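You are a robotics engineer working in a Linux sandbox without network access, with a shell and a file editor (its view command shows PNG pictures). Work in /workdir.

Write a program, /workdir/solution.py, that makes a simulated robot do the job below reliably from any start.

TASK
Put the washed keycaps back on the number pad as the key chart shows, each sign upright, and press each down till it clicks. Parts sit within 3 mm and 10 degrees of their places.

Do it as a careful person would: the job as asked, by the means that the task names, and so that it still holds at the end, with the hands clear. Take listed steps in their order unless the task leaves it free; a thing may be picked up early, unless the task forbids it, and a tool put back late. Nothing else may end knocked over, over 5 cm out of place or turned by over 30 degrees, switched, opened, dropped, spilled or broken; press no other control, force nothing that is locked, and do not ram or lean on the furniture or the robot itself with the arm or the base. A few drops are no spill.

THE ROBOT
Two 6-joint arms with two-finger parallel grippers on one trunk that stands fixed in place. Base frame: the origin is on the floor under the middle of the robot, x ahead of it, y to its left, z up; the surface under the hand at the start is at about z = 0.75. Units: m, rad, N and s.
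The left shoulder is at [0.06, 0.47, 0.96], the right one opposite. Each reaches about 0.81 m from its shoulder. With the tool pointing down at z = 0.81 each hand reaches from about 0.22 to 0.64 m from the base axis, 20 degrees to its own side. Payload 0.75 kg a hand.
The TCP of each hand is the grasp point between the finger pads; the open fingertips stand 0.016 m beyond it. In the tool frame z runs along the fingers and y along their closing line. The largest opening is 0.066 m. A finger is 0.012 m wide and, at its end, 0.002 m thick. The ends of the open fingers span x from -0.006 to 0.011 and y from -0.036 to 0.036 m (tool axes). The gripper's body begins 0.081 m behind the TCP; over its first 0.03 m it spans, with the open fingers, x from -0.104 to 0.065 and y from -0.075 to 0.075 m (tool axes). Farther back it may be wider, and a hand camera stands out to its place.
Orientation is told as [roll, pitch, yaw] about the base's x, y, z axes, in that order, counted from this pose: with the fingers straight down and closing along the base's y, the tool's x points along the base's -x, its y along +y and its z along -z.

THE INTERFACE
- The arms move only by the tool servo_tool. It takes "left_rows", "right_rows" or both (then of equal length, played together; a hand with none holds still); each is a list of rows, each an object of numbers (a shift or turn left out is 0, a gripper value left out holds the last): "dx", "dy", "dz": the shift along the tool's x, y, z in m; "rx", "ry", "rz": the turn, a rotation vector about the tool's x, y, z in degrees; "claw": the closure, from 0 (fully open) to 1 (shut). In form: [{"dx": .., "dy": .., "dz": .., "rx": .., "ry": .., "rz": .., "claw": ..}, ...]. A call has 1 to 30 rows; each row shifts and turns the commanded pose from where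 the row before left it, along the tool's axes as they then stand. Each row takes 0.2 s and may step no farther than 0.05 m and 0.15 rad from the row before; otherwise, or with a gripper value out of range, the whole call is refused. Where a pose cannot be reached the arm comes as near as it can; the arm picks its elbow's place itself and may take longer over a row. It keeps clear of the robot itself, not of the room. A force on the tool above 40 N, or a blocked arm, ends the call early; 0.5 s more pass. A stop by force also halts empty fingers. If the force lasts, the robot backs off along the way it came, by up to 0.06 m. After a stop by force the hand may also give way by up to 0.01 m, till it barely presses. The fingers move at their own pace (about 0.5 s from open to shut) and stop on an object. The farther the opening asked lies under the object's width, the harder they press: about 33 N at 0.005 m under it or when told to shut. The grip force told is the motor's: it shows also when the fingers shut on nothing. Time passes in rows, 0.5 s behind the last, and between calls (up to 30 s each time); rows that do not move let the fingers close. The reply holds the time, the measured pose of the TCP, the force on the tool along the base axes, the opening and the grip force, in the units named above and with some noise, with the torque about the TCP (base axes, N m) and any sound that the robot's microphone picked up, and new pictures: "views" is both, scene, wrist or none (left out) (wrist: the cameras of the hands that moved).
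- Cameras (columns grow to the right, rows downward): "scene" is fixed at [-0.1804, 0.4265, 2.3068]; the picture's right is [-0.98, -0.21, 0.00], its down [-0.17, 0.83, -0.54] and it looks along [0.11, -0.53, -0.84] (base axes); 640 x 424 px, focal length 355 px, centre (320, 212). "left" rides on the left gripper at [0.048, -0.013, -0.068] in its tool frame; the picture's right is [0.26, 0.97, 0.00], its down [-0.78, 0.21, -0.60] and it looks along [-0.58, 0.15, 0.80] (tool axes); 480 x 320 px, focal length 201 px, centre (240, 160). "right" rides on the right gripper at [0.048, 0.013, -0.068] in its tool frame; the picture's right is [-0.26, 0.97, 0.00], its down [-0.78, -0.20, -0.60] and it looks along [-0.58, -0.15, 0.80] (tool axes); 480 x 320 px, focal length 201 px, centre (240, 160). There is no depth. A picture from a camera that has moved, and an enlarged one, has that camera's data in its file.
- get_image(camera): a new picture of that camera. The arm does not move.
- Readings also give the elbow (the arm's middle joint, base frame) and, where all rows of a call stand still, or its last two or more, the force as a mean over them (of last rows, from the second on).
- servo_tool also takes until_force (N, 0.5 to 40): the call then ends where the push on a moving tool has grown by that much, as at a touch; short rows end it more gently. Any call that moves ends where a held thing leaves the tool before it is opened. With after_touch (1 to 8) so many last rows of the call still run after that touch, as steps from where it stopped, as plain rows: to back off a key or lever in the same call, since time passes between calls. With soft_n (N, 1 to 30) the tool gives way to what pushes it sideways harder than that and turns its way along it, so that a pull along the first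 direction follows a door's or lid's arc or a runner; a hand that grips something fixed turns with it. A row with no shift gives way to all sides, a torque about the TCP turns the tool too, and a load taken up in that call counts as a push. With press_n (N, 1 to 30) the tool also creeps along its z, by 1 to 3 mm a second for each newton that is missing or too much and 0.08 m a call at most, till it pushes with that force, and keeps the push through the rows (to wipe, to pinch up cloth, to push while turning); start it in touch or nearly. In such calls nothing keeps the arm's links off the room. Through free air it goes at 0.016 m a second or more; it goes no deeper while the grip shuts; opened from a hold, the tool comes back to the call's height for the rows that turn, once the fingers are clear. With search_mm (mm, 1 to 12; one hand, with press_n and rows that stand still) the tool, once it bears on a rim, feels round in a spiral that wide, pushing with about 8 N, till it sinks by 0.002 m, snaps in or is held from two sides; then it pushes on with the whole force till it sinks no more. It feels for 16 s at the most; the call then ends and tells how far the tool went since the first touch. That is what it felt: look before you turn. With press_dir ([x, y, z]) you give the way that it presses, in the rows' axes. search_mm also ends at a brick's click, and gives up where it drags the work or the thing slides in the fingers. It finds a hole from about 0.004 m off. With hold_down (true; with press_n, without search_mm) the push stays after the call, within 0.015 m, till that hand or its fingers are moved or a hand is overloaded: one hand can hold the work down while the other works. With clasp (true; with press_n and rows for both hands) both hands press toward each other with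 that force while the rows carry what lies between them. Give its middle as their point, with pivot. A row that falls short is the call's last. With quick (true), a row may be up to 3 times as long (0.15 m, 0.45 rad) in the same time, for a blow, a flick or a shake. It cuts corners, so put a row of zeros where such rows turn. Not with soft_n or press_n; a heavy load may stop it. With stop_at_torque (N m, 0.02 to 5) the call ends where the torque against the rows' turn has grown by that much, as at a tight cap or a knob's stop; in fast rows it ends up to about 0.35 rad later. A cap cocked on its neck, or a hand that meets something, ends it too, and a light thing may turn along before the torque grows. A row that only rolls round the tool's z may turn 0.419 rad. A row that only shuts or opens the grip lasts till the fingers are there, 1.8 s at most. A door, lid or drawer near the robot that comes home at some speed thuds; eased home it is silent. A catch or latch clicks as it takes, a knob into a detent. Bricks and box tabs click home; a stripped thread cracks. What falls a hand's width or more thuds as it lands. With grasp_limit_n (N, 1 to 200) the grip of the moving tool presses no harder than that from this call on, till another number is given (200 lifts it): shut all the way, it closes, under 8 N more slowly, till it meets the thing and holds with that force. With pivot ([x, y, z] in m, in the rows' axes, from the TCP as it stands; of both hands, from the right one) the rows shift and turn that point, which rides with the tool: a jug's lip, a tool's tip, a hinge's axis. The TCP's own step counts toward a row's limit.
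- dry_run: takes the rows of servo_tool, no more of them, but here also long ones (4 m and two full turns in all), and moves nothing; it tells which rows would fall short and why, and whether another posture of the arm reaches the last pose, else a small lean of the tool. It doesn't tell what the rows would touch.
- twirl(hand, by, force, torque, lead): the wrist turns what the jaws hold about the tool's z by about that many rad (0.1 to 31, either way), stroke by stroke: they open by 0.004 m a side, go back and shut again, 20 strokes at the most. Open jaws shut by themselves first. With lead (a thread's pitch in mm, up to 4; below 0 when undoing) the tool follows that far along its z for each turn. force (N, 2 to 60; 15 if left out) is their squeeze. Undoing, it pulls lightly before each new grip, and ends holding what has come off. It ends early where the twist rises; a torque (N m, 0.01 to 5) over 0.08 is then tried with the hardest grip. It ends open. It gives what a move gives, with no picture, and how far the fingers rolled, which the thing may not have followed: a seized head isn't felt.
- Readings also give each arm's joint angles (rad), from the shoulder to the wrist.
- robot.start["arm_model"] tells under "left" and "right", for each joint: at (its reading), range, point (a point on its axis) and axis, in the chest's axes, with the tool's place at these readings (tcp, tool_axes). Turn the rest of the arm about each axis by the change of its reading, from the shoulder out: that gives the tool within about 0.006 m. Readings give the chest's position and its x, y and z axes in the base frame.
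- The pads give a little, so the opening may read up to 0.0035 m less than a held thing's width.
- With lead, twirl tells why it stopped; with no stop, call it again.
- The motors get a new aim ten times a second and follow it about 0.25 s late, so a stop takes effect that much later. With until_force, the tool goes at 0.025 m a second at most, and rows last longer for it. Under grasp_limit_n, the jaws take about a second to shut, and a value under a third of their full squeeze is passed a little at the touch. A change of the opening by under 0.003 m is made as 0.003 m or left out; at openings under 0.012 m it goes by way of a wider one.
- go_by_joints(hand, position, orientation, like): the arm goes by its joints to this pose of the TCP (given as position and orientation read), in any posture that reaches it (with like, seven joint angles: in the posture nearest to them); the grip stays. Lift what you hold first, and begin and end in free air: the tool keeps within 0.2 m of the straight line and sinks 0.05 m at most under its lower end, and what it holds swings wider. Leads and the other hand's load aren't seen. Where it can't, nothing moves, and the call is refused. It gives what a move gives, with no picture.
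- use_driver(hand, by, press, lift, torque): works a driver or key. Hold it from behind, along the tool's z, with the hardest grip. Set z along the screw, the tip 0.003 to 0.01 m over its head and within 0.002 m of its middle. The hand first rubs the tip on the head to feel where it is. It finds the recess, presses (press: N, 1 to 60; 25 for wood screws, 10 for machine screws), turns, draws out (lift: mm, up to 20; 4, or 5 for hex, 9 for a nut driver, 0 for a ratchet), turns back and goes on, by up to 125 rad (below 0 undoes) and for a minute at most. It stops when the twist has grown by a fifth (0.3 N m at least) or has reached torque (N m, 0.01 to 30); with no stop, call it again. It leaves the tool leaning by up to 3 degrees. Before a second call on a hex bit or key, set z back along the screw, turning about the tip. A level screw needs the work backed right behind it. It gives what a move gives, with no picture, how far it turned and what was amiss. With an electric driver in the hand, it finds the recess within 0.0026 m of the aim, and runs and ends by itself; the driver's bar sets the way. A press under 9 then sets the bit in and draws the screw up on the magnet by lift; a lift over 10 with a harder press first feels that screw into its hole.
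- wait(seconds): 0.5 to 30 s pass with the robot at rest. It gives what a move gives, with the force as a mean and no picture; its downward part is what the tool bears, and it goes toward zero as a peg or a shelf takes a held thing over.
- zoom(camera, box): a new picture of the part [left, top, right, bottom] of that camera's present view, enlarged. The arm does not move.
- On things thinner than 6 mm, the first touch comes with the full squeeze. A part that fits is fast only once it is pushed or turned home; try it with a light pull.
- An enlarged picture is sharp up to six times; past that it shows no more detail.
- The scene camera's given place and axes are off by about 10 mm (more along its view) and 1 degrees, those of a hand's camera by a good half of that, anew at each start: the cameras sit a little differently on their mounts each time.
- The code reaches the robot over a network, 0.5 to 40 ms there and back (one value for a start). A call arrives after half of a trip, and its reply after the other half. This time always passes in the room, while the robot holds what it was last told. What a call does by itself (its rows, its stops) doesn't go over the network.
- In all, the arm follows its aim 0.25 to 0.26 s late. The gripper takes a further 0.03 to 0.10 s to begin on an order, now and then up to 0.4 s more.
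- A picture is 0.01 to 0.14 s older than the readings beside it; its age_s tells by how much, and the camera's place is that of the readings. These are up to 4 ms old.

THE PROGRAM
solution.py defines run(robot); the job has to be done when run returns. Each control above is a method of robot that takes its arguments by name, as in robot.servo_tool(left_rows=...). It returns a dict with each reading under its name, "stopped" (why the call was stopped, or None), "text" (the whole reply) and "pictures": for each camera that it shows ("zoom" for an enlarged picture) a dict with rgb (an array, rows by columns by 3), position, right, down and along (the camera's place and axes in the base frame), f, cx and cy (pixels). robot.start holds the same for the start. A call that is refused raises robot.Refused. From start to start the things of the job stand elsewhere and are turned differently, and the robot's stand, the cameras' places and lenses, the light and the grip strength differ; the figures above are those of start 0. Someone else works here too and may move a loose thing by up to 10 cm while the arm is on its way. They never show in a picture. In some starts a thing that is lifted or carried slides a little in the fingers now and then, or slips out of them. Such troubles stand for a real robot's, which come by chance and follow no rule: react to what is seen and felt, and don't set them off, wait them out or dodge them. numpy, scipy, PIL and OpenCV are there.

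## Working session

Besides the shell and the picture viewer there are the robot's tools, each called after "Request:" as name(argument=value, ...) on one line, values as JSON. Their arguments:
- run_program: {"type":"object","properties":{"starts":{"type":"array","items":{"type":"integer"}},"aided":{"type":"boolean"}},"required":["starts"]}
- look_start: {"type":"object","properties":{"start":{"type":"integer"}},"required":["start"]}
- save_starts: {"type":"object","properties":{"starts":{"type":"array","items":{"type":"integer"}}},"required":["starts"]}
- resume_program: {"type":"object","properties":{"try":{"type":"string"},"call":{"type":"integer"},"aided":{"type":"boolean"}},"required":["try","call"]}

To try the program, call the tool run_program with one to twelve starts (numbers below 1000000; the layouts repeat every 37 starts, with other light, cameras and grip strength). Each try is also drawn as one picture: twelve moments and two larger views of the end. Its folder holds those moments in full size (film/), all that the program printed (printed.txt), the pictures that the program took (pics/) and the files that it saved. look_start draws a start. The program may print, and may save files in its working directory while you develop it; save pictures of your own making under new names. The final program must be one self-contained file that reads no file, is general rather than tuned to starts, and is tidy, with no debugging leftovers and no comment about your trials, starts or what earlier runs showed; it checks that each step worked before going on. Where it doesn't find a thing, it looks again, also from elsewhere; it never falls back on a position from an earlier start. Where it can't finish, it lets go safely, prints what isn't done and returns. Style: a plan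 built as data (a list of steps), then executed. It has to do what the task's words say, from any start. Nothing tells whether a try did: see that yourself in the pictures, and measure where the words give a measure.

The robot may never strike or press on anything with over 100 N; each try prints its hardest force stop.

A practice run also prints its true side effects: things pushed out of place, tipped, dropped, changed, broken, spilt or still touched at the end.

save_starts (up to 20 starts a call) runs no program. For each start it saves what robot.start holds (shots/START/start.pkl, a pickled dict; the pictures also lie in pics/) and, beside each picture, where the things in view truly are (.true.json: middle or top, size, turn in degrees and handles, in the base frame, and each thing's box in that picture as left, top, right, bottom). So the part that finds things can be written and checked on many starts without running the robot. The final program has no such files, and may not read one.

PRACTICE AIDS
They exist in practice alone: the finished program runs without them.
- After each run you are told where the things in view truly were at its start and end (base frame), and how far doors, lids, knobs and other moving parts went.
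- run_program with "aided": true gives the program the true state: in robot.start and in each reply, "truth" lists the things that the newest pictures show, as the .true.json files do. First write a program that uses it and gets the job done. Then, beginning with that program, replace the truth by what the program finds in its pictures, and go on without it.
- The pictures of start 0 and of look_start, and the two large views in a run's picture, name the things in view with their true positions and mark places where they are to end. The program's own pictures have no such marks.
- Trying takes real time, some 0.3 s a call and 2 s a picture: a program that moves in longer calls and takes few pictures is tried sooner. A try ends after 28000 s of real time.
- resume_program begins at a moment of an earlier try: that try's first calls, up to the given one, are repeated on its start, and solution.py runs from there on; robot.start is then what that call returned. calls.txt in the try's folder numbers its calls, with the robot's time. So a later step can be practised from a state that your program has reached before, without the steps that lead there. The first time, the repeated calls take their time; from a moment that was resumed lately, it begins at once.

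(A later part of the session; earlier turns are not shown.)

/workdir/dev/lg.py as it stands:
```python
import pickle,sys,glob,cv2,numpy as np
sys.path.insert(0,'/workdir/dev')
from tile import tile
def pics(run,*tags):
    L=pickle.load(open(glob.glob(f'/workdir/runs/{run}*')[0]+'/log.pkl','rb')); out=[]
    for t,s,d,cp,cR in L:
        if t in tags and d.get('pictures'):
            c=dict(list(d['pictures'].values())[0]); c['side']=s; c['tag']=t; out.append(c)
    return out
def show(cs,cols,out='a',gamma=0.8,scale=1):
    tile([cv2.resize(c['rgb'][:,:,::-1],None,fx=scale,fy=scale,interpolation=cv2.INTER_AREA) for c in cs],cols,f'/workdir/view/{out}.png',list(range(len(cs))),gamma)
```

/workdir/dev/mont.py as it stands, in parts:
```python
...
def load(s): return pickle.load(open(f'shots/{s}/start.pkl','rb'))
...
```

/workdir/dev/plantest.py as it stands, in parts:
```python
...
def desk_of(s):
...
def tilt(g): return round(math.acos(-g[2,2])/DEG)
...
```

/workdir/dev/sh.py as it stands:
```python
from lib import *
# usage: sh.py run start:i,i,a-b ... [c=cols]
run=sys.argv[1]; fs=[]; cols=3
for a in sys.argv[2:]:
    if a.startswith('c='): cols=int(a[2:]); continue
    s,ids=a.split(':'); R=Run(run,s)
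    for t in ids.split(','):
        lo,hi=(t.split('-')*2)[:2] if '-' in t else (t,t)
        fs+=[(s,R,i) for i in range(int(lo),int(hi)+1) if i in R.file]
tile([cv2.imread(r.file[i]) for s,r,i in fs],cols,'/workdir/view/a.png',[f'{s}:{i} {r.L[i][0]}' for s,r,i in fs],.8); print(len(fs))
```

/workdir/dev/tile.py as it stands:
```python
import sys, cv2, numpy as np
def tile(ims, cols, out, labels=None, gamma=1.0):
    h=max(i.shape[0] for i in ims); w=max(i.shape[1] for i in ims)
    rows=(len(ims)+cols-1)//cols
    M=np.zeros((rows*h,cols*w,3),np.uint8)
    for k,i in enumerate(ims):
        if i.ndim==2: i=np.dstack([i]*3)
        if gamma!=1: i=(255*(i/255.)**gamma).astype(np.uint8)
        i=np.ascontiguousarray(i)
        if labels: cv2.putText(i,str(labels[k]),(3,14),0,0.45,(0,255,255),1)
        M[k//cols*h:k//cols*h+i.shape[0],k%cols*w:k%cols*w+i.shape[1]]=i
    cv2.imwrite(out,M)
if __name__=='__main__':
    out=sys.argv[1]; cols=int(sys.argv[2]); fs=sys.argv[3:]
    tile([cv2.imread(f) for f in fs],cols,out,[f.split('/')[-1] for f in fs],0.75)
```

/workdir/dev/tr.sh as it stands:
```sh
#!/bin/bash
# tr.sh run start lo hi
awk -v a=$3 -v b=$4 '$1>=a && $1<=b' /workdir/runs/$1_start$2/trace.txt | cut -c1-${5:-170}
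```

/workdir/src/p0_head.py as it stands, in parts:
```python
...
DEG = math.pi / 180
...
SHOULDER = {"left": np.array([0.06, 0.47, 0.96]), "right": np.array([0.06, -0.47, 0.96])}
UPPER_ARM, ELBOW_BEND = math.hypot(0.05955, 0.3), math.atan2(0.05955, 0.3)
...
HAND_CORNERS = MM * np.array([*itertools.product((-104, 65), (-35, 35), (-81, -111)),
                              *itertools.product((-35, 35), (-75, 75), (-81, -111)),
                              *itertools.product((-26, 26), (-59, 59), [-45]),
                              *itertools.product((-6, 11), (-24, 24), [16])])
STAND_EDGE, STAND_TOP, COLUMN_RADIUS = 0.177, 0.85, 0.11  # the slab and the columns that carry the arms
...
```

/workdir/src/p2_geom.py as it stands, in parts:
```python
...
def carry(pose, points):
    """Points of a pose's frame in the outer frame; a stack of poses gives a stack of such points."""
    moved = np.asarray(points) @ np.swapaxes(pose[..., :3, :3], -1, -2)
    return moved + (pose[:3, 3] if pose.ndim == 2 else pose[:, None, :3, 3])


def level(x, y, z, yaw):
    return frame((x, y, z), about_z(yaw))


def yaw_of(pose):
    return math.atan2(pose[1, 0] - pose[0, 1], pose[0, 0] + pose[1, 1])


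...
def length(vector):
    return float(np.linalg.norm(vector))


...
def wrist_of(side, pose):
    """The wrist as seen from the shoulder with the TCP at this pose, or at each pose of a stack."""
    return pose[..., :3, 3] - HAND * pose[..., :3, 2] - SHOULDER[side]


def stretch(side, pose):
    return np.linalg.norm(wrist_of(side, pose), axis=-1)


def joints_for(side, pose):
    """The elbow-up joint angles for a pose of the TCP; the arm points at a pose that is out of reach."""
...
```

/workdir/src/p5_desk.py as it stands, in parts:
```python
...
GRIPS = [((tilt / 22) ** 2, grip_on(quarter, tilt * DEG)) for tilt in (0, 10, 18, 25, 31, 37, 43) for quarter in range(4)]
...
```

```bash
cd /workdir; cat src/p3_vision.py
```

```text
# ---------------------------------------------------------------- pictures

class Picture:
    """A picture with its camera's pose in the base frame."""

    def __init__(self, data, pose):
        self.rgb = np.asarray(data["rgb"], np.float32)
        self.grey = self.rgb.mean(axis=2)
        self.size = np.array(self.grey.shape[::-1])
        self.focal = data["f"]
        self.centre = np.array([data["cx"], data["cy"]]) - 0.5
        self.lens = np.array([[self.focal, 0, self.centre[0]], [0, self.focal, self.centre[1]], [0, 0, 1]])
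        self.pose = pose

    def project(self, points):
        local = carry(inverse(self.pose), points)
        return local[..., :2] / np.maximum(local[..., 2:], 1e-3) * self.focal + self.centre

    def shows(self, points, margin=0):
        pixels = self.project(points)
        return np.all((pixels >= margin) & (pixels <= self.size - 1 - margin), axis=-1)

    def rays(self, pixels):
        slopes = (np.asarray(pixels, float) - self.centre) / self.focal
        return np.concatenate([slopes, np.ones_like(slopes[..., :1])], axis=-1) @ self.pose[:3, :3].T

    def at_height(self, pixels, z):
        rays = self.rays(pixels)
        return self.pose[:3, 3] + rays * (z - self.pose[2, 3]) / np.minimum(rays[..., 2:], -1e-3)

    def pixel_size(self, point):
        return max(float((point - self.pose[:3, 3]) @ self.pose[:3, 2]), 1e-3) / self.focal

    def area_of(self, corners):
        return cv2.contourArea(cv2.convexHull(self.project(corners).astype(np.float32)))

    def flatten(self, pose, half, step, image=None):
        """The square of the pose's xy plane around its origin as seen from straight above; rows follow y."""
        count = round(half / step)
        local = inverse(self.pose) @ pose @ frame((-count * step, -count * step, 0))
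        warp = self.lens @ (local[:3, [0, 1, 3]] * (step, step, 1))
        return cv2.warpPerspective(self.grey if image is None else image, warp, (2 * count + 1,) * 2,
                                   flags=cv2.INTER_LINEAR | cv2.WARP_INVERSE_MAP)

    def white(self):
        return cv2.GaussianBlur(self.rgb.min(axis=2), (0, 0), 0.7)

    def colours(self):
        """How orange and how blue each pixel is, beyond the colour cast of the grey things."""
        red, green, blue = cv2.split(cv2.GaussianBlur(self.rgb, (0, 0), 0.6))
        warm, cold = (red - green) / (red + green + 20), (blue - red) / (blue + red + 20)
        plain = (np.abs(warm) < 0.12) & (cold < 0.1) & (green > 35) & (red < 245)
        if plain.sum() < 300:
            return warm, cold
        return warm - np.median(warm[plain]), cold - np.median(cold[plain])

    def blue(self):
        """Where the picture shows the board."""
        cold = self.colours[1]
        if np.sum(cold > 0.13) < 500:
            return cold > 0.13
        tone, level_of_grey = np.median(cold[cold > 0.13]), np.median(self.grey[cold > 0.13])
        return (cold > max(0.1, 0.55 * tone)) & (self.grey > 0.6 * level_of_grey)


def blobs(mask):
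    """The pieces of a mask: their labels, and for each its label, box, area and middle."""
    count, labels, stats, middles = cv2.connectedComponentsWithStats(mask.astype(np.uint8))
    return labels, [(i, stats[i, :4], stats[i, 4], middles[i]) for i in range(1, count)]


def evenly_lit(patch, step):
    """A flattened picture of print as a share of its paper's brightness, which takes shadows out."""
    size = round(5.5 * MM / step) | 1
    return patch / (cv2.morphologyEx(patch, cv2.MORPH_CLOSE, np.ones((size, size), np.uint8)) + 4)


def correlation(a, b):
    a, b = a - a.mean(), b - b.mean()
    return float((a * b).sum() / max(math.sqrt((a * a).sum() * (b * b).sum()), 1e-9))


def fingertip_shift(picture, opening):
    """How far the open fingertips lie off their drawn place, in a picture posed in the tool's frame; or None."""
    step, count = 0.25 * MM, 140
    corners = np.array([[4.8 * MM, hand * opening / 2, FINGERTIP] for hand in (-1, 1)])
    seen = []
    for corner, hand in zip(corners, (-1, 1)):
        patch = np.log(picture.flatten(frame(corner), count * step, step, picture.rgb[..., 2] + 1) + 15)
        along_y, along_x = np.gradient(cv2.GaussianBlur(patch, (0, 0), 1.6), step / MM)
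        outline = np.array([(-2.8, 7.5), (0, 0), (-9.6, 0), (-15.7, 3.5)]) * (1, hand) * MM / step
        score = 1
        for a, b in zip(outline, outline[1:]):
            normal = hand * np.array([a[1] - b[1], b[0] - a[0]]) / length(b - a)
            rise = along_x * normal[0] + along_y * normal[1] - np.abs(along_x * normal[1] - along_y * normal[0])
            line = np.zeros((129, 129), np.float32)
            cv2.line(line, *(tuple(int(round(64 + value)) for value in end) for end in (a, b)), 1)
            score = score * cv2.filter2D(np.maximum(rise, 0) ** 0.3, -1, line / line.sum())
        row, column = np.unravel_index(np.argmax(score[50:-50, 50:-50]), (2 * count - 99,) * 2)
        seen.append(corner + np.array([column + 50 - count, row + 50 - count, 0]) * step)
    pixels = picture.project(seen)
    fit = least_squares(lambda shift: (picture.project(corners + shift) - pixels).ravel(), np.zeros(3), x_scale=MM)
    return fit.x if np.abs(fit.fun).max() < 0.015 * picture.focal and length(fit.x) < 32 * MM else None


# ---------------------------------------------------------------- signs

FACE = 9.6 * MM
UNDERLINE = "-71.9,-85 71.9,-85 71.9,-73.8 -71.9,-73.8"


@functools.lru_cache(maxsize=None)
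def fine_face(sign):
    outlines = [np.array([corner.split(",") for corner in outline.split()], float)
                for outline in SIGNS[sign].split("|") + [UNDERLINE]]
    face = np.ones((1001, 1001), np.uint8)
    cv2.fillPoly(face, [np.round(outline * 4 + 500).astype(np.int32) for outline in outlines], 0)
    return cv2.GaussianBlur(face.astype(np.float32), (0, 0), 2)[::4, ::4]


@functools.lru_cache(maxsize=1024)
def face_of(sign, step, blur):
    """The top of a cap as `Picture.flatten` gives it; step and blur are in tenths of a millimetre."""
    count = round(FACE / (step * MM / 10))
    picks = 125 + step * np.arange(-count, count + 1)
    return evenly_lit(200 * cv2.GaussianBlur(fine_face(sign), (0, 0), blur)[np.ix_(picks, picks)] + 20, step * MM / 10)


def camera_blur(picture, pose):
    return int(np.clip(round(0.7 * picture.pixel_size(pose[:3, 3]) / (MM / 10)), 1, 12))


def fit_sign(picture, sign, guess, tilt_slack=2 * DEG, blurs=(4, 2, 1)):
    """Refine a cap's pose till its sign lies on the picture; gives the pose and the likeness (up to 1)."""
    step = 0.2 * MM
    face = face_of(sign, 2, camera_blur(picture, guess))
    ticks = (np.arange(len(face)) - len(face) // 2) * step
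    x, y = (grid[::2, ::2].ravel() for grid in np.meshgrid(ticks, ticks))
    firmness = np.diag(1 / np.array([0.03, 0.03, 0.03, tilt_slack, tilt_slack, 1]) ** 2)
    pose = guess
    for blur in blurs:
        wanted = cv2.GaussianBlur(face, (0, 0), blur)[::2, ::2].ravel()
        weights = np.ones_like(wanted)
        for _ in range(6):
            patch = cv2.GaussianBlur(evenly_lit(picture.flatten(pose, FACE, step), step), (0, 0), blur)
            along_y, along_x = (slope[::2, ::2].ravel() for slope in np.gradient(patch, step))
            seen = patch[::2, ::2].ravel()
            for _ in range(2):
                contrast, ink = np.polyfit(wanted, seen, 1, w=np.sqrt(weights))
                if contrast < 0.1:
                    return guess, 0.0
                errors = (seen - ink) / contrast - wanted
                weights = 1 / (1 + (errors / 0.2) ** 2) ** 2
            eye = inverse(pose) @ picture.pose[:, 3]
            along_z = (along_x * (x - eye[0]) + along_y * (y - eye[1])) / eye[2]
            slopes = np.column_stack([along_x, along_y, along_z, along_z * y, -along_z * x,
                                      along_y * x - along_x * y]) / contrast
            drift = step_of(inverse(guess) @ pose)
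            weighted = slopes.T * weights * 4
            change = -np.linalg.solve(weighted @ slopes + firmness, weighted @ errors + firmness @ drift)
            pose = pose @ nudge(change)
            if length(change[:3]) < 0.02 * MM and length(change[3:]) < 0.1 * DEG:
                break
    return pose, correlation(evenly_lit(picture.flatten(pose, FACE, step), step), face)


def fit_outline(picture, sign, guess, tilt_slack=2 * DEG):
    """Refine a cap's pose till its outline lies on the picture, with its sign kept where the guess shows it.

    Gives the pose and the share of the outline that was found.
    """
    corners = box_corners(half_size(sign) - ROUNDING, ROUNDING - CAP_HEIGHT, -ROUNDING)
    across = np.linalg.svd([guess[:3, 3] - picture.pose[:3, 3]])[2][1:]
    firmness = np.diag(1 / np.array([0.01, 0.01, 0.01, tilt_slack, tilt_slack, 5 * DEG]) ** 2)
    firmness[:3, :3] += guess[:3, :3].T @ across.T @ across @ guess[:3, :3] / (0.15 * MM) ** 2
    pixel = picture.pixel_size(guess[:3, 3])
    pose, weights = guess, np.zeros(1)
    for reach in (1.5 * MM + pixel, 0.6 * MM + pixel, 0.4 * MM + pixel):
        eye = (inverse(pose) @ picture.pose[:, 3])[:3]
        order = cv2.convexHull(picture.project(carry(pose, corners)).astype(np.float32), returnPoints=False)
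        hull, points, normals = corners[order.ravel()], [], []
        for a, b in zip(hull, np.roll(hull, -1, axis=0)):
            normal = np.cross(b - a, a - eye)
            normal *= np.sign(normal @ (a - corners.mean(axis=0))) / length(normal)
            points += list(np.linspace(a, b, round(length(b - a) / (1.5 * MM))) + ROUNDING * normal)
            normals += [normal] * (len(points) - len(normals))
        points, normals, ticks = np.array(points), np.array(normals), np.linspace(-reach, reach, 31)
        lines = carry(pose, points[:, None] + ticks[:, None] * normals[:, None])
        profiles = cv2.remap(picture.white, picture.project(lines).astype(np.float32), None, cv2.INTER_LINEAR)
        drops = np.maximum(profiles[:, :-1] - profiles[:, 1:], 0) ** 3
        offsets = drops @ (ticks[:-1] + ticks[1:]) / 2 / (drops.sum(axis=1) + 1e-9)
        clear = picture.shows(lines).all(axis=1) & (profiles[:, :8].max(axis=1) > 1.3 * profiles[:, -8:].min(axis=1))
        slopes = np.column_stack([normals, np.cross(points, normals)])
        drift, change = step_of(inverse(guess) @ pose), np.zeros(6)
        for spread in (1.0, 0.5, 0.25, 0.2):
            weights = clear / (1 + ((offsets - slopes @ change) / (spread * MM + pixel / 2)) ** 2) ** 2
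            weighted = slopes.T * weights / (0.2 * MM + pixel) ** 2
            change = np.linalg.solve(weighted @ slopes + firmness, weighted @ offsets - firmness @ drift)
        pose = pose @ nudge(change)
    return pose, float(np.mean(weights > 0.3))


def match_sign(picture, sign, guess, reach):
    """Slide a sign over the picture within the guess's plane; gives the best pose and its likeness."""
    step = 0.4 * MM
    face = face_of(sign, 4, max(camera_blur(picture, guess), 2))
    scores = cv2.matchTemplate(evenly_lit(picture.flatten(guess, FACE + reach, step), step), face, cv2.TM_CCOEFF_NORMED)
    row, column = np.unravel_index(np.argmax(scores[1:-1, 1:-1]), np.array(scores.shape) - 2)
    shift = []
    for index, (a, b, c) in ((column, scores[row + 1, column:column + 3]), (row, scores[row:row + 3, column + 1])):
        between = np.clip((a - c) / min(2 * (a - 2 * b + c), -1e-6), -1, 1)
        shift.append((index + 1 + between - len(scores) // 2) * step)
    return guess @ frame((*shift, 0)), float(scores[row + 1, column + 1])


def fit_cap(picture, sign, guess, reach, tilt_slack=2 * DEG):
    """The pose of a cap with a known sign near the guess, or None."""
    pose, likeness = fit_sign(picture, sign, match_sign(picture, sign, guess, reach)[0], tilt_slack)
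    if likeness < 0.78:
        return None
    closer, share = fit_outline(picture, sign, pose, tilt_slack)
    return closer if share > 0.4 else pose


def read_sign(picture, plane, reach, least=0.88, tilt_slack=2 * DEG):
    """Read the sign on a cap whose top lies in the plane, near its origin; gives the sign and the cap's pose, or None."""
    step = 0.8 * MM
    soft = cv2.GaussianBlur(picture.grey, (0, 0), max(0.6 * MM / picture.pixel_size(plane[:3, 3]), 0.3))
    trials = []
    for yaw in np.arange(0, 360, 8) * DEG:
        turned = plane @ level(0, 0, 0, yaw)
        patch = evenly_lit(picture.flatten(turned, FACE + reach, step, soft), step)
        for sign in SIGNS:
            scores = cv2.matchTemplate(patch, face_of(sign, 8, 7), cv2.TM_CCOEFF_NORMED)
            _, score, _, place = cv2.minMaxLoc(scores)
            trials.append((score, sign, turned, (np.array(place) - len(scores) // 2) * step))
    starts = {}
    for score, sign, turned, shift in sorted(trials, key=lambda trial: -trial[0]):
        if len(starts) < 5 and score > 0.45:
            starts.setdefault(sign, turned @ frame((*shift, 0)))
    fits = sorted(((*fit_sign(picture, sign, start, tilt_slack), sign) for sign, start in starts.items()),
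                  key=lambda fit: -fit[1])
    if not fits or fits[0][1] < least:
        return None
    pose, score, sign = fits[0]
    rivals = [other for place, other, _ in fits[1:] if length(place[:3, 3] - pose[:3, 3]) < 10 * MM]
    return None if rivals and 1 - rivals[0] < 1.4 * (1 - score) else (sign, pose)


def read_cap(picture, point, reach):
    """Read a cap near a point in a close view, also one that has tipped over an edge."""
    for lean in [np.zeros(3)] + [about_z(way * DEG)[0] * 24 * DEG for way in range(0, 360, 60)]:
        reading = read_sign(picture, frame(point, turn(lean)), reach, tilt_slack=6 * DEG)
        if reading:
            return reading[0], settled(fit_outline(picture, *reading, 6 * DEG)[0])
    return None


def settled(cap):
    return cap if is_tipped(cap) else flat(cap)


# ---------------------------------------------------------------- the pad

def stem_marks(picture):
    """The middles of the orange patches that are as large as a whole stem."""
    marks = []
    for _, box, area, middle in blobs((picture.colours[0] > 0.12) & (picture.grey > 12))[1]:
        if area >= 5 and min(box[:2]) > 0 and np.all(box[:2] + box[2:] < picture.size):
            stem = picture.at_height(middle, PAD_Z) + box_corners((2.8 * MM,) * 2, -3.2 * MM, 3.6 * MM)
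            if 0.6 < area / max(picture.area_of(stem), 1e-6) < 1.7:
                marks.append(middle)
    return np.array(marks).reshape(-1, 2)


def solve_pose(picture, points, pixels, guess, tilt_slack, shift_slack):
    """The pose near the guess that puts the points on the pixels."""
    slack = np.array([shift_slack] * 3 + [tilt_slack] * 2 + [10 * DEG])

    def errors(step):
        return np.concatenate([(picture.project(carry(guess @ nudge(step), points)) - pixels).ravel(),
                               0.3 * step / slack])

    step = least_squares(errors, np.zeros(6), x_scale=[MM] * 3 + [DEG] * 3, loss="soft_l1", f_scale=0.5).x
    return guess @ nudge(step)


def seat_of(pad, cell):
    return pad @ frame(STEMS[cell] + UP * SEATED_TOP)


def fit_pad(picture, guess, seated, tilt_slack=2 * DEG, shift_slack=20 * MM):
    """Refine the pad's pose from its bare stems and the signs of its seated caps (cell: sign).

    Gives the pose and the cells that bear it out, or None.
    """
    marks = stem_marks(picture)
    bare = [cell for cell in range(len(CELLS)) if cell not in seated]
    pad, used = guess, []
    for reach in (13 * MM, 4 * MM, 2 * MM):
        found = {}
        for cell, sign in seated.items():
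            if picture.shows(carry(seat_of(pad, cell), box_corners((FACE, FACE), 0, 0))).all():
                pose, score = match_sign(picture, sign, seat_of(pad, cell), reach)
                if score > 0.8:
                    found[cell] = picture.project(pose[:3, 3])
        for cell in bare if len(marks) else ():
            stem = carry(pad, STEMS[cell])
            gaps = np.linalg.norm(picture.at_height(marks, stem[2]) - stem, axis=1)
            if gaps.min() < reach:
                found[cell] = marks[gaps.argmin()]
        if len(found) < 2:
            return None
        cells, pixels = list(found), np.array(list(found.values()))
        points = STEMS[cells] + np.outer([cell in seated for cell in cells], UP * SEATED_TOP)
        pad = solve_pose(picture, points, pixels, guess, tilt_slack, shift_slack)
        gaps = np.linalg.norm(picture.project(carry(pad, points)) - pixels, axis=1)
        used = [cell for cell, gap in zip(cells, gaps) if gap < 1.5]
    return (pad, used) if len(used) >= 2 else None


def find_bare_pad(picture):
    """The pad's pose from the pattern of its stems alone, or None."""
    spots = picture.at_height(stem_marks(picture), PAD_Z)[:, :2] @ (1, 1j)
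    stems = STEMS[:, :2] @ (1, 1j)
    pairs = [(a, b) for a, b in itertools.permutations(stems, 2) if abs(abs(a - b) - 2 * PITCH) < MM]
    best, most = None, 0
    for p, q in itertools.combinations(spots, 2):
        for a, b in pairs if abs(abs(p - q) - 2 * PITCH) < 10 * MM else ():
            spin = (q - p) / (b - a)
            gaps = np.abs((p + (stems - a) * spin)[:, None] - spots).min(axis=1)
            score = np.clip(1 - (gaps / (11 * MM)) ** 2, 0, 1).sum()
            if score > most:
                origin = p - a * spin
                best, most = level(origin.real, origin.imag, PAD_Z, np.angle(spin)), score
    fit = None if best is None else fit_pad(picture, best, {}, 5 * DEG)
    return fit[0] if fit and len(fit[1]) >= 14 else None



# ---------------------------------------------------------------- the board and the chart

def board_points(picture):
    """Points of the blue board."""
    blue = cv2.erode(picture.blue.astype(np.uint8), np.ones((5, 5), np.uint8))
    rows, columns = np.nonzero(blue[::3, ::3])
    points = picture.at_height(np.column_stack([columns, rows]) * 3, BOARD_Z)
    return points[np.linalg.norm(points - picture.pose[:3, 3], axis=1) < 0.42]


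def cap_marks(picture, middle, board):
    """Places around a point where a cap may lie: white patches on the board, and strokes on white beside it."""
    blue = picture.blue
    ground = np.median(picture.grey[blue]) if blue.sum() > 500 else np.median(picture.grey)
    plan = picture.flatten(frame(middle), 0.25, MM, np.where(blue, 0, cv2.GaussianBlur(picture.grey, (0, 0), 0.6)))
    paper = cv2.morphologyEx(plan, cv2.MORPH_CLOSE, cv2.getStructuringElement(cv2.MORPH_ELLIPSE, (9, 9)))
    white = cv2.morphologyEx((paper > 1.2 * ground).astype(np.float32), cv2.MORPH_OPEN, np.ones((5, 5), np.uint8))
    inside = cv2.fillConvexPoly(np.zeros_like(plan), np.round((board - middle[:2]) / MM + 250).astype(np.int32), 1)
    beside = cv2.dilate(inside, np.ones((201, 201), np.uint8)) - cv2.erode(inside, np.ones((15, 15), np.uint8))
    ink = white * beside * np.maximum((paper - plan) / (paper + 10) - 0.08, 0)
    places = []
    for cue, least in ((white * cv2.erode(inside, np.ones((9, 9), np.uint8)), 0.2), (ink, 0.018)):
        cue = cv2.GaussianBlur(cue, (0, 0), 7)
        rows, columns = np.nonzero((cue > least) & (cue == cv2.dilate(cue, np.ones((33, 33), np.uint8))))
        places += [middle + np.array([column - 250, row - 250, 0]) * MM for row, column in zip(rows, columns)]
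    return places


def chart_cells(picture):
    """The outlines of the largest group of bright cells that lie side by side in a dark frame."""
    grey = cv2.GaussianBlur(picture.grey, (0, 0), 0.7)
    bright = grey > 0.62 * cv2.blur(cv2.dilate(grey, np.ones((21, 21), np.uint8)), (21, 21))
    cells = [outline for outline in cv2.findContours(bright.astype(np.uint8), cv2.RETR_LIST, cv2.CHAIN_APPROX_SIMPLE)[0]
             if max(150, 0.7 * np.prod(cv2.minAreaRect(outline)[1])) < -cv2.contourArea(outline, True) < 12000]
    rims = np.zeros(grey.shape, np.uint8)
    for cell in cells:
        cv2.drawContours(rims, [cell], 0, 1, round(0.3 * math.sqrt(cv2.contourArea(cell))))
    labels = blobs(rims)[0]
    groups = [labels[cell[0, 0, 1], cell[0, 0, 0]] for cell in cells]
    return [cell for cell, group in zip(cells, groups) if group == max(groups, key=groups.count)]


def read_chart(picture):
    """The sign of each cell and the pose of the chart's face, or None."""
    cells = chart_cells(picture)
    if len(cells) < len(CELLS):
        return None
    middles = np.array([[sums["m10"] / sums["m00"], sums["m01"] / sums["m00"]] for sums in map(cv2.moments, cells)])
    hull = cv2.convexHull(np.vstack(cells))
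    corners = cv2.approxPolyDP(hull, 0.04 * cv2.arcLength(hull, True), True).reshape(-1, 2).astype(np.float32)
    grid = np.float32([[-0.45, -0.45], [3.45, -0.45], [3.45, 4.45], [-0.45, 4.45]])
    for first in range(4 if len(corners) == 4 else 0):
        warp = cv2.getPerspectiveTransform(np.roll(corners, first, axis=0), grid)
        gaps = np.linalg.norm(np.array(CELLS)[:, None] - cv2.perspectiveTransform(middles[None], warp), axis=2)
        if gaps.min(axis=1).max() < 0.25:
            break
    else:
        return None
    _, spin, shift = cv2.solvePnP(STEMS, middles[gaps.argmin(axis=1)], picture.lens, None)

    def place(point, scale):
        return picture.pose @ frame((turn(spin.ravel()) @ point + shift.ravel()) * scale, turn(spin.ravel()))

    signs = list(SIGNS)
    scores = np.array([[match_sign(picture, sign, place(stem, 1 / CHART_SIGN_SCALE), 2 * MM)[1] for sign in signs]
                       for stem in STEMS])
    chosen = scores.argmax(axis=1)
    if len(set(chosen)) < len(CELLS) or scores.max(axis=1).min() < 0.8:
        return None
    return [signs[index] for index in chosen], place(np.zeros(3), CHART_PITCH / PITCH)
```

```bash
cd /workdir; for s in 4 5 9 14 17 18 19 20 24 28 30 35; do echo "== $s"; grep -h "held" runs/015_start$s/trace.txt | python3 -c "
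import sys,re
for l in sys.stdin:
    m=re.search(r'held \[(.*?)\]',l)
    if not m: continue
    v=[float(x) for x in m.group(1).split()]
    if max(map(abs,v[:3]))>3.5 or max(map(abs,v[3:]))>7: print(l.strip()[:110])
" | head -8; done; grep -n "" runs/015_start35/trace.txt | grep -i -A14 "slide" | head -60 | cut -c1-150
```

```text
== 4
122 ..held [-0.1  3.4  3.6  1.4  0.1  0.4] 0.0211
425 ..held [-0.2 -3.7 -0.8  1.2 -1.3  0.2] 0.0209
== 5
154 .held [ 1.3 -0.4 -1.7 -2.5 14.6  0. ] 0.0222
416 ..held [-0.1 -2.  -3.9  0.7  0.2  0.2] 0.021
634 .held [-0.2 -1.1  3.6  0.7  0.2  0. ] 0.0211
== 9
109 .held [ -0.6   0.1  -0.7  -0.5 -20.5  -0.9] 0.0211
619 ..held [-0.6 -0.4  3.6  0.8 -0.1 -1.2] 0.0211
== 14
102 ..held [-0.2  0.3  3.7  0.3  0.2  0.2] 0.0215
225 ..held [-0.1  1.2  3.9 -0.6  0.4 -0.5] 0.0213
267 ..held [-0.3 -0.5  3.7 -0.1 -0.5 -0.4] 0.0213
289 ..held [ 2.8 -0.1  4.1 -0.6  1.2  1.5] 0.0215
366 ..held [ 1.9 -1.  -0.6  7.7 -1.  -0.3] 0.0218
601 ..held [ 4.  -0.2 -1.4  0.1 -1.   0.2] 0.0211
== 17
324 ..held [-2.9  0.2  8.2 -1.6 -0.3 -0.3] 0.0214
349 .held [-0.2 -0.2  3.7 -0.2  0.3 -0.3] 0.0214
485 ..held [ 0.7 -0.4  3.6  2.1 -0.1  0.8] 0.0214
654 ..held [-0.6 -0.   4.3 -0.5 -0.3  0.3] 0.0214
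== 18
100 ..held [-0.4 -0.5  4.  -1.2 -1.   0.5] 0.0214
125 .held [-1.7 -0.5 -0.7  2.6 12.2 -0.1] 0.0542
== 19
563 .held [0.1 1.4 4.  0.  1.5 0.6] 0.0212
641 .held [ 2.2  0.1  4.4  0.2  0.9 -0.6] 0.0212
== 20
58 ..held [-0.2  0.4  4.2 -0.  -0.3 -0.1] 0.0213
74 ..held [ 0.2 -0.1  4.3 -0.4  0.2 -0.2] 0.0213
478 ..held [-2.  -0.   6.8  1.4 -1.4  0.3] 0.0213
526 .held [ 0.3  1.6  4.1 -0.3  0.1  0.4] 0.0213
== 24
== 28
208 ..held [ 0.   2.4  3.6 -0.4  0.1  0.1] 0.0211
634 .held [-1.7 -0.3  1.8  0.3 21.9 -0.2] 0.0211
== 30
84 .held [-0.7 -1.   0.3 16.4 -4.  -0.2] 0.0214
232 ..held [-0.4  3.3  4.7 -0.2 -0.1  0.3] 0.0211
275 .held [-0.1 -3.6  0.7 -2.6 -1.6 -0.3] 0.0211
571 .held [ 0.4  0.   4.6 -0.7  0.2 -0.6] 0.0211
876 ..held [-2.  -0.3  3.8 -0.6 -0.2  0.3] 0.0211
== 35
535 .held [-0.7  0.2 -0.5  9.8 -4.8 -0.4] 0.0214
54: 154 slide <444,235,777,y-91,t0>
55: 156 .pad [-2.8  0.4 -1.  -0.1 -0.3  0. ] 
56: 158 .pad [-0.2 -0.1 -0.1  0.   0.  -0. ] 
57: 159 .desc [ 0.1  0.9 -0.2 -0.2 -0.2 -0.1] 0.552
58: 161 .pad [-0.5  0.   0.3  0.5 -0.1 -0.2] 
59: 163 ..SETBACK the number pad is not where it was
60: 166 find_pad
61: 168 scan [379. 266. 772.]
62: 176 caps 17 missing []
63: 176 clear_way
64: 176 .scan [444. 235. 772.]
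65: 186 .caps 17 missing []
66: 186 slide <444,235,777,y-91,t0>
67: 188 .pad [-2.7 -1.3 -0.6  0.3 -0.4 -0.2] 
68: 190 .pad [ 0.2 -0.2  0.1 -0.  -0.1 -0. ] 
69: 191 .desc [-0.8  0.   0.1  0.1 -0.3 -0. ] 0.45
70: 193 .pad [-0.3 -0.  -0.5 -0.5 -0.2  0.1] 
71: 195 .pad [ -0.5  -3.1  -0.4   0.7   0.9 -10.8] 
72: 197 .pad [-0.2 -3.1 -0.3 -0.5 -0.1 -9.2] 
73: 202 .pad [ 0.4 -2.9  0.3 -0.1  0.  -9.4] 
74: 202 .SETBACK the number pad has not come along
75: 202 find_pad
76: 220 scan [443. 247. 772.]
77: 233 caps 17 missing []
78: 233 clear_way
79: 233 .scan [444. 235. 772.]
80: 246 .caps 17 missing []
81: 246 slide <444,235,777,y-91,t0>
82: 248 .pad [-3.1 -0.6 -0.   0.3 -0.4  0.1] 
83: 250 .pad [-0.3 -0.2 -0.  -0.1 -0.  -0.1] 
84: 251 .desc [ 0.8 -0.8  0.2  0.3  0.2 -0.4] 0.445
85: 253 .pad [ 0.4  0.1 -0.3 -0.2 -0.1  0.1] 
86: 255 .pad [-0.5 -2.2  0.   0.3  0.6 -9.1] 
87: 257 .pad [-0.2 -2.  -0.2 -0.6 -0.1 -8.5] 
88: 262 .pad [-0.2 -2.  -0.1  0.3  0.3 -8.9] 
89: 262 seat 9
90: 262 .pick l 9 <0,0,8,y0,t0>
91: 267 ..desc [ 0.8 -0.1  0.8  0.1  0.3 -0.1] 0.331
92: 269 .thread l 5
93: 271 ..held [ 0.1  0.6  1.1 -0.3 -0.6 -0.2] 0.0211
94: 272 ..pad [ 1.3  0.2 -0.7 -0.1  0.4 -0.1] [-5.8  1.4 41.  -0.4 -0.5 -0.2]
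95: 274 ..held [-0.   0.  -0.   0.   0.1  0.1] 0.0211
--
343: 794 slide <544,35,777,y-91,t0>
344: 796 .pad [-2.8  3.   2.5 -0.5 -0.7 -0.2] 
345: 798 .pad [ 0.1 -0.1  0.1  0.  -0.1 -0. ] 
346: 799 .desc [-0.7 -0.1 -0.5 -0.  -0.2 -0.3] 0.339
347: 801 .pad [-0.2 -0.1 -0.6 -0.   0.   0. ] 
348: 803 .pad [ 0.4 -0.1  1.   0.6 -0.8 -0.5] 
349: 805 .pad [-0.  -0.   0.5  0.4 -0.5 -0.1] 
350: 809 .pad [ 0.2 -0.1  0.2  0.  -0.2 -0.2] 
351: 809 check
```

```bash
cd /workdir; dev/tr.sh 015 17 90 150 200; python3 dev/sh.py 015 17:110 28:700-730 c=3 2>&1 | tail -1; grep -n SETBACK runs/015_start28/trace.txt | head
```

```text
  90 .scan [ 373. -147.  772.]
  96 .caps 17 missing []
  96 slide <373,-147,777,y-90,t0>
  98 .pad [-0.4 -2.9 -1.7  0.4  0.   0. ] 
 100 .pad [ 0.1 -0.3  0.  -0.1  0.1  0.1] 
 101 .desc [ 0.5 -0.2 -1.4  0.3 -0.  -0.1] 0.543
 103 .pad [-0.1 -0.2 -0.1 -0.   0.1 -0. ] 
 105 .pad [-2.1 -0.5 -1.  -0.7 -0.9 -0.5] 
 109 .pad [ 0.3  0.7 -0.2  0.2  0.3  0. ] 
 109 shift 1
 109 .pick r 1 <5,-0,7,y180,t25>
 111 ..SETBACK cap 1 is not where it was
 111 find_pad
 113 scan [ 232. -411.  772.]
 115 caps 17 missing []
 115 shift 1
 115 .SETBACK cap 1 cannot be reached
 115 find_pad
 135 scan [ 189. -390.  772.]
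 138 caps 17 missing []
 138 seat ENT
 138 .pick r ENT <0,0,8,y0,t0>
 143 ..desc [-0.2  1.  -1.4 -0.3 -0.6  0.7] 0.272
 145 .thread r 14
 147 ..held [-0.   0.  -0.4  0.5 -0.4  0.6] 0.0209
 148 ..pad [ 3.6 -6.8  0.8  1.1 -0.  -0. ] [-2.4  4.9 39.2 -0.8 -0.6  0.3]
 150 ..held [ 0.   0.   0.  -0.1  0.1  0. ] 0.0209
14
298: 658 ...SETBACK the number pad is not where it was
311: 688 ...SETBACK the number pad is not where it was
324: 718 ...SETBACK the number pad is not where it was
338: 750 ...SETBACK the number pad is not where it was
353: 781 ...SETBACK the number pad is not where it was
367: 813 .SETBACK these caps do not look right: NUM
377: 858 .SETBACK these caps do not look right: NUM
387: 944 .SETBACK these caps do not look right: NUM
397: 969 .SETBACK these caps do not look right: NUM
407: 994 .SETBACK these caps do not look right: NUM
```

```bash
cd /workdir; python3 dev/sh.py 015 17:110,112 28:683,685,687 4:0 c=3 2>&1 | tail -1; dev/tr.sh 015 28 676 690
```

```text
4
 678 ..desc [ 1.2  1.2  0.4 -0.4  0.1  0.4] 0.439
 680 .thread r 12
 682 ..held [ 0.2  1.1  1.1 -0.7  0.9 -0.5] 0.0211
 683 ..pad [ 3.7 -1.  -0.6  0.   0.1  0.1] [-5.6  2.8 41.8 -0.9  0.9 -1.1]
 685 ..held [-0.  -0.1  0.2 -0.   0.8  0.9] 0.0211
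 686 ..pad [-0.1 -0.4  0.2  0.1  0.1  0.1] [-1.1  1.4 20.2 -0.   1.1  0.3]
 688 ...SETBACK the number pad is not where it was
 690 .put r <460,-294,772,y-90,t0>
```

View /workdir/view/a.png

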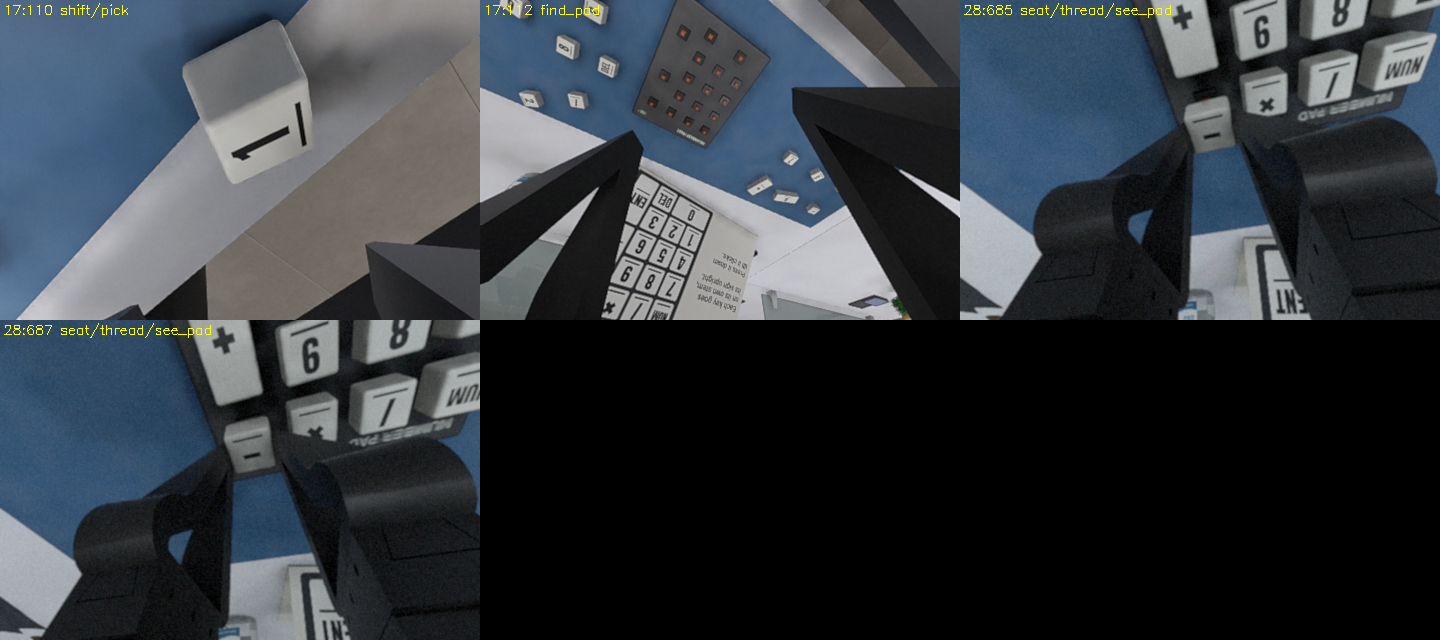

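```bash
cd /workdir; cat dev/fr.py dev/fr2.py dev/plantest.py
```

```text
from lib import *
def moves(run,s):
    R=Run(run,s); st=pickle.load(open(f'/workdir/shots/{int(s)%37}/start.pkl','rb')); out=[]
    def rp(r,side): return frame(r[side+'_position'],Rotation.from_euler('xyz',r[side+'_orientation']).as_matrix()@TOOL_DOWN)
    aim={k:rp(st,k) for k in SHOULDER}; prev={k:joints_for(k,aim[k]) for k in SHOULDER}; clock=0
    for i,e in enumerate(R.L):
        r=e[2]
        if e[1]=='go_by_joints':
            k=e[3]['hand']; aim[k]=frame(e[3]['position'],Rotation.from_euler('xyz',e[3]['orientation']).as_matrix()@TOOL_DOWN)
        if e[1]!='servo_tool': continue
        for k in SHOULDER:
            rows=e[3].get(k+'_rows')
            if not rows: continue
            A=[joints_for(k,aim[k])]
            for w in rows:
                aim[k]=aim[k]@nudge(np.array([w.get(c,0)*(DEG if c[0]=='r' else 1) for c in('dx','dy','dz','rx','ry','rz')])); A.append(joints_for(k,aim[k]))
            P=rp(r,k); q=joints_for(k,P)
            out.append(dict(s=s,i=i,side=k,tag=e[0],A=np.array(A),q0=prev[k],q=q,P=P,F=np.array(r[k+'_ft_force']),t=r['clock'],claw=rows[0].get('claw'))); prev[k]=q
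    return out
if __name__=='__main__':
    M=[m for run,ss in(('015',(4,5,9,14,17,18,19,20,24,28,30,35)),('014',(11,31))) for s in ss for m in moves(run,s)]
    pickle.dump(M,open('/workdir/dev/moves.pkl','wb')); print(len(M))
from lib import *
M=pickle.load(open('moves.pkl','rb'))
def lev(m):
    q=m['q']; e=UPPER_ARM*math.sin(q[1]+ELBOW_BEND); r=length((m['P'][:3,3]-.1*m['P'][:3,2]-SHOULDER[m['side']])[:2]); return r,r-e
for j in (1,2,0,3,4,5):
  for d in (1,-1):
    X=[];Y=[];G=[]
    for m in M:
        if 'slide' in m['tag'] or 'push' in m['tag'] or m['P'][2,3]<.803 and 'descend' not in m['tag'] or len(m['A'])<4: continue
        A=m['A'][:,j]
        if d*(m['q'][j]-m['q0'][j])>.012 and np.all(d*np.diff(A[-5:])>-1e-6) and d*(A[-2]-A[-3])>5e-4:
            X.append([1,*lev(m),abs(A[-2]-A[-3])]); Y.append((m['q'][j]-A[-1])*1e3); G.append((m['s'],m['side']))
    X=np.array(X);Y=np.array(Y); X[:,1:3]-=(.4,.22)
    c=least_squares(lambda c:X@c-Y,np.zeros(4),loss='soft_l1').x; r=Y-X@c
    gm={g:np.median(r[[x==g for x in G]]) for g in set(G)}; r2=r-np.array([gm[g] for g in G])
    print(j,d,len(Y),'sd %.1f'%Y.std(),'coef',c.round(1),'res %.1f'%r.std(),'groups %.1f'%np.std(list(gm.values())),'within %.1f'%r2.std(),np.percentile(r2,[1,5,95,99]).round(1))
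from lib import *
CH=['NUM','/','x','7','8','9','4','5','6','1','2','3','-','+','ENT','0','DEL']
def desk_of(s):
    T=truth(s); d=Desk(); p=[t for t in T if t['name']=='number pad'][0]
    d.pad=level(*p['centre'][:2],PAD_Z,p['yaw']*DEG)@frame(-PAD_MIDDLE); d.home=d.pad
    nx=min((.395,.445,.495,.545),key=lambda v:abs(v-p['centre'][0])); ny=min((-.11,-.06,-.01,.04,.09),key=lambda v:abs(v-p['centre'][1]))
    d.board=(level(nx-.04,ny,BOARD_Z,0),np.array([.167,.397])); d.chart=CH
    d.chart_face=frame((nx+.262,ny-.04,.867),about_z(6*DEG)@np.array([[0,.537,-.843],[-1,0,0],[0,.843,.537]]))
    sq=[c for c in CH if c not in LONG_CAPS]; lg=['+','ENT','0']
    for t in sorted(T,key=lambda t:(t['centre'][1]>p['centre'][1],t['centre'][1])):
        if t['name']=='keycap' and sq: d.caps[sq.pop()]=level(*t['centre'][:2],.772,t['yaw']*DEG)
        if t['name']=='long keycap':
            n='ENT' if t['centre'][1]<p['centre'][1] else '+' if '+' in lg else '0'; lg.remove(n); d.caps[n]=level(*t['centre'][:2],.772,t['yaw']*DEG)
    for n in lg+sq:
        for x,y in [(.059,.231),(.056,.323),(-.036,.326),(-.123,.238),(-.034,.239),(-.12,-.325),(-.034,-.324),(.06,-.32),(-.12,-.235)]:
            c=level(nx+x,ny+y,.772,-71*DEG)
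            if room_at(carry(c,outline_of(half_size(n))),d.others(n)).min()>.018: d.caps[n]=c; break
    return d
def tilt(g): return round(math.acos(-g[2,2])/DEG)
if __name__=='__main__':
  for s in (map(int,sys.argv[1:]) if sys.argv[1:] else range(37)):
    d=desk_of(s); t0=time.time(); W={side:d.workplace(side) for side in SHOULDER}; side=min(W,key=lambda k:W[k][0]); goal=W[side][1]
    h=d.handle(goal)[1:]; out=f"{s} n{len(d.caps)} {side[0]} {W['left'][0]:.0f}/{W['right'][0]:.0f} d={np.round((goal-d.pad)[:2,3]*100).astype(int)} r={upright_stretch(side,carry(goal,STEMS+UP*SEATED_TOP)).max():.3f} h{h[0][0]}{h[1]}/{tilt(h[2]) if h[1] is not None else None}"
    mt=ms=0;n1=n2=0
    def shift(n,goal):
        global mt,ms,out
        w=d.way_to_put(n,d.caps[n],d.ways_to_grip(n),side,goal)
        if w is None: out+=f' FAIL{n}'; return
        mt=max(mt,tilt(w[1])); ms=max(ms,stretch(w[0],d.caps[n]@w[1]),stretch(w[0],w[2]@w[1])); d.caps[n]=w[2]
    for n in d.in_the_way(goal): shift(n,goal); n1+=1
    d.pad=goal
    for n in sorted(d.caps,key=lambda n:upright_stretch(side,d.caps[n][:3,3])):
        for i in range(3):
            if d.seating_grip(side,n) is not None: break
            shift(n,goal); n2+=1
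        else: out+=f' STUCK{n}'
        del d.caps[n]; d.seated[CH.index(n)]=n
    h=d.handle(d.home)[1:]
    print(out,'clear',n1,'fetch',n2,'tilt',mt,f'{ms:.3f} back {h[0][0]}{h[1]}/{tilt(h[2]) if h[1] is not None else None} {time.time()-t0:.0f}s')
```

```bash
cd /workdir/dev; cat > fr3.py <<'E'
from lib import *
M=pickle.load(open('moves.pkl','rb'))
def lev(m):
    q=m['q']; e=UPPER_ARM*math.sin(q[1]+ELBOW_BEND); r=length((m['P'][:3,3]-.1*m['P'][:3,2]-SHOULDER[m['side']])[:2]); return r,r-e
for j in range(6):
  for d in (1,-1):
    X=[];Y=[];G=[]
    for m in M:
        if 'slide' in m['tag'] or 'push' in m['tag'] or m['P'][2,3]<.803 and 'descend' not in m['tag'] or len(m['A'])<4: continue
        A=m['A'][:,j]
        if d*(m['q'][j]-m['q0'][j])>.012 and np.all(d*np.diff(A[-5:])>-1e-6) and d*(A[-2]-A[-3])>5e-4:
            X.append([1,length(wrist_of(m['side'],m['P'])[:2])-.4]); Y.append((m['q'][j]-A[-1])*1e3); G.append((m['s'],m['side']))
    X=np.array(X);Y=np.array(Y)
    c=least_squares(lambda c:X@c-Y,np.zeros(2),loss='soft_l1').x; r=Y-X@c
    gm={g:np.median(r[[x==g for x in G]]) for g in set(G)}; r2=r-np.array([gm[g] for g in G])
    print(j,d,len(Y),'sd %.1f'%Y.std(),'coef',c.round(1),'res %.1f'%r.std(),'groups %.1f'%np.std(list(gm.values())),'within %.1f'%r2.std())
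# creep while gripping
D=[]
for a,b in zip(M,M[1:]):
    if a['s']==b['s'] and b['i']==a['i']+1 and 'descend' in a['tag'] and b['claw']==1 and 'pick' in b['tag']:
        D.append((stretch(a['side'],a['P']),*((b['P']-a['P'])[:3,3]*1e3),*( (a['q']-a['A'][-1])*1e3)[1:3]))
D=np.array(D); print(len(D))
for lo,hi in((.2,.35),(.35,.45),(.45,.52),(.52,.6)):
    k=(D[:,0]>lo)&(D[:,0]<=hi); print(lo,hi,k.sum(),'dz',np.percentile(D[k,3],[0,5,50,95,100]).round(1),'err sh',D[k,4].mean().round(1),D[k,4].std().round(1),'el',D[k,5].mean().round(1),D[k,5].std().round(1))
print(D[D[:,3]<-1.8].round(2))
E
python3 fr3.py
cat > /tmp/a.py <<'E'
import sys; sys.path.insert(0,'/workdir/dev')
from plantest import *
d=desk_of(17); print([ (k,(v[:2,3]*1e3).round(),round(yaw_of(v)/DEG)) for k,v in d.caps.items() if v[0,3]<.26])
for k,v in d.caps.items():
  if v[0,3]<.24 and v[1,3]<-.39:
    for lean,g in GRIPS:
        pose=level(.229,-.411,.77,yaw_of(v))@g; hand=carry(pose,HAND_CORNERS); x,y,z=hand.T
        print(tilt(g),round(yaw_of(g)/DEG),'slab %.0f'%(1e3*np.where(z<STAND_TOP,x-STAND_EDGE,1).min()),'col %.0f'%(1e3*(np.hypot(x-.06,y+.47)-COLUMN_RADIUS).min()),'roll %.2f'%joints_for('right',pose)[5],'left %.3f'%stretch('left',pose))
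E
python3 /tmp/a.py
```

```text
0 1 833 sd 3.7 coef [-2.  -0.5] res 3.7 groups 1.8 within 3.3
0 -1 948 sd 4.2 coef [ 1.6 12.2] res 4.0 groups 2.1 within 3.4
1 1 1695 sd 5.4 coef [-12.   31.3] res 5.0 groups 3.2 within 4.0
1 -1 1654 sd 11.1 coef [23.6 89.1] res 5.0 groups 2.9 within 4.0
2 1 1097 sd 6.8 coef [ -6.7 -25. ] res 6.2 groups 2.6 within 5.6
2 -1 1728 sd 8.4 coef [  8.2 -25.3] res 8.1 groups 3.9 within 7.0
3 1 619 sd 8.5 coef [  3.9 -28.4] res 8.4 groups 4.2 within 7.1
3 -1 674 sd 8.4 coef [ 1.  16.4] res 8.5 groups 4.9 within 7.0
4 1 1792 sd 6.5 coef [-3.6 22.4] res 6.1 groups 2.6 within 5.3
4 -1 1430 sd 6.2 coef [ 3.9 23.9] res 5.9 groups 2.7 within 5.0
5 1 1025 sd 7.0 coef [-4.4  7.5] res 6.9 groups 2.8 within 6.3
5 -1 981 sd 6.9 coef [2.9 6.4] res 6.8 groups 3.3 within 6.0
419
0.2 0.35 49 dz [-1.4 -1.2 -0.3  0.1  0.6] err sh -13.4 3.3 el -5.5 4.3
0.35 0.45 99 dz [-2.  -1.3 -0.4 -0.1  0.1] err sh -11.7 3.7 el -5.9 4.1
0.45 0.52 98 dz [-2.7 -1.9 -0.7 -0.1  0.5] err sh -8.1 7.6 el -7.2 6.8
0.52 0.6 173 dz [-3.4 -2.1 -0.7  0.1  0.6] err sh -4.9 8.8 el -10.0 7.9
[[  0.51  -0.4   -0.6   -2.1   -1.73  -3.94]
 [  0.54  -1.    -1.9   -1.8    2.37 -21.64]
 [  0.55  -1.    -0.6   -1.9    4.42 -23.45]
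 [  0.55  -0.3   -1.1   -1.8    2.93 -22.76]
 [  0.54  -0.7   -0.3   -2.7    2.93 -19.63]
 [  0.55  -0.8   -0.7   -3.1    6.21 -31.21]
 [  0.53  -0.6    0.4   -1.8   -6.45 -10.62]
 [  0.44  -0.8    1.    -1.8  -13.04  -5.08]
 [  0.54   0.1   -0.5   -2.3   -9.68  -9.87]
 [  0.52  -0.7   -0.8   -2.1  -10.33  -9.22]
 [  0.53  -0.6    0.4   -2.   -17.86   4.73]
 [  0.53  -0.9   -1.4   -2.3   -9.6  -12.92]
 [  0.53  -1.1   -1.8   -2.6   -8.35 -11.58]
 [  0.38  -0.7   -0.6   -2.   -14.89  -9.13]
 [  0.52   0.2    1.    -1.8  -11.13  -5.54]
 [  0.51  -0.5    0.5   -1.8    3.86 -23.4 ]
 [  0.53  -1.2   -2.3   -3.4  -13.    -5.16]
 [  0.51  -0.4   -0.2   -2.   -12.82 -14.66]
 [  0.53  -1.2    0.1   -1.8   -3.35  -8.28]
 [  0.55  -0.3   -0.4   -2.   -14.94  -6.22]
 [  0.5   -1.1   -0.8   -2.7  -17.86  -5.49]
 [  0.53  -0.7   -0.5   -2.4  -10.92 -13.26]
 [  0.53  -0.1   -1.    -2.5  -12.2  -13.78]
 [  0.53  -0.5   -0.5   -1.9   -5.47 -16.62]
 [  0.5   -1.3    0.2   -2.1  -11.86  -9.49]
 [  0.52  -0.8    1.    -1.9   -5.14 -14.31]
 [  0.52  -0.7    0.8   -1.9  -10.62  -6.26]
 [  0.52  -0.8   -0.2   -2.5    1.25 -15.75]]
[('DEL', array([ 232., -405.]), -32)]
0 0 slab -1 col -9 roll 0.89 left 0.897
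0 0 slab -12 col -3 roll -0.68 left 0.897
0 0 slab -1 col -9 roll -2.25 left 0.897
0 0 slab -12 col -25 roll 2.47 left 0.897
10 0 slab -35 col -24 roll 1.63 left 0.873
10 90 slab -20 col -18 roll -1.40 left 0.924
10 180 slab 7 col -2 roll -2.60 left 0.923
10 -90 slab -6 col -16 roll 2.74 left 0.871
18 0 slab -43 col -34 roll 2.31 left 0.854
18 90 slab -44 col -32 roll -2.31 left 0.946
18 180 slab 15 col 3 roll -2.75 left 0.943
18 -90 slab -2 col -6 roll 2.84 left 0.850
25 0 slab -50 col -39 roll 2.71 left 0.839
25 90 slab -49 col -43 roll -2.81 left 0.965
25 180 slab 21 col 9 roll -2.83 left 0.960
25 -90 slab 2 col 4 roll 2.90 left 0.834
31 0 slab -68 col -43 roll 2.94 left 0.827
31 90 slab -53 col -51 roll -3.07 left 0.980
31 180 slab 27 col 16 roll -2.88 left 0.975
31 -90 slab 6 col 15 roll 2.94 left 0.821
37 0 slab -74 col -45 roll 3.10 left 0.816
37 90 slab -66 col -57 roll 3.02 left 0.995
37 180 slab 32 col 25 roll -2.92 left 0.989
37 -90 slab 9 col 26 roll 2.97 left 0.809
43 0 slab -81 col -45 roll -3.06 left 0.807
43 90 slab -70 col -62 roll 2.87 left 1.009
43 180 slab 33 col 34 roll -2.95 left 1.002
43 -90 slab 12 col 39 roll 2.99 left 0.798
```

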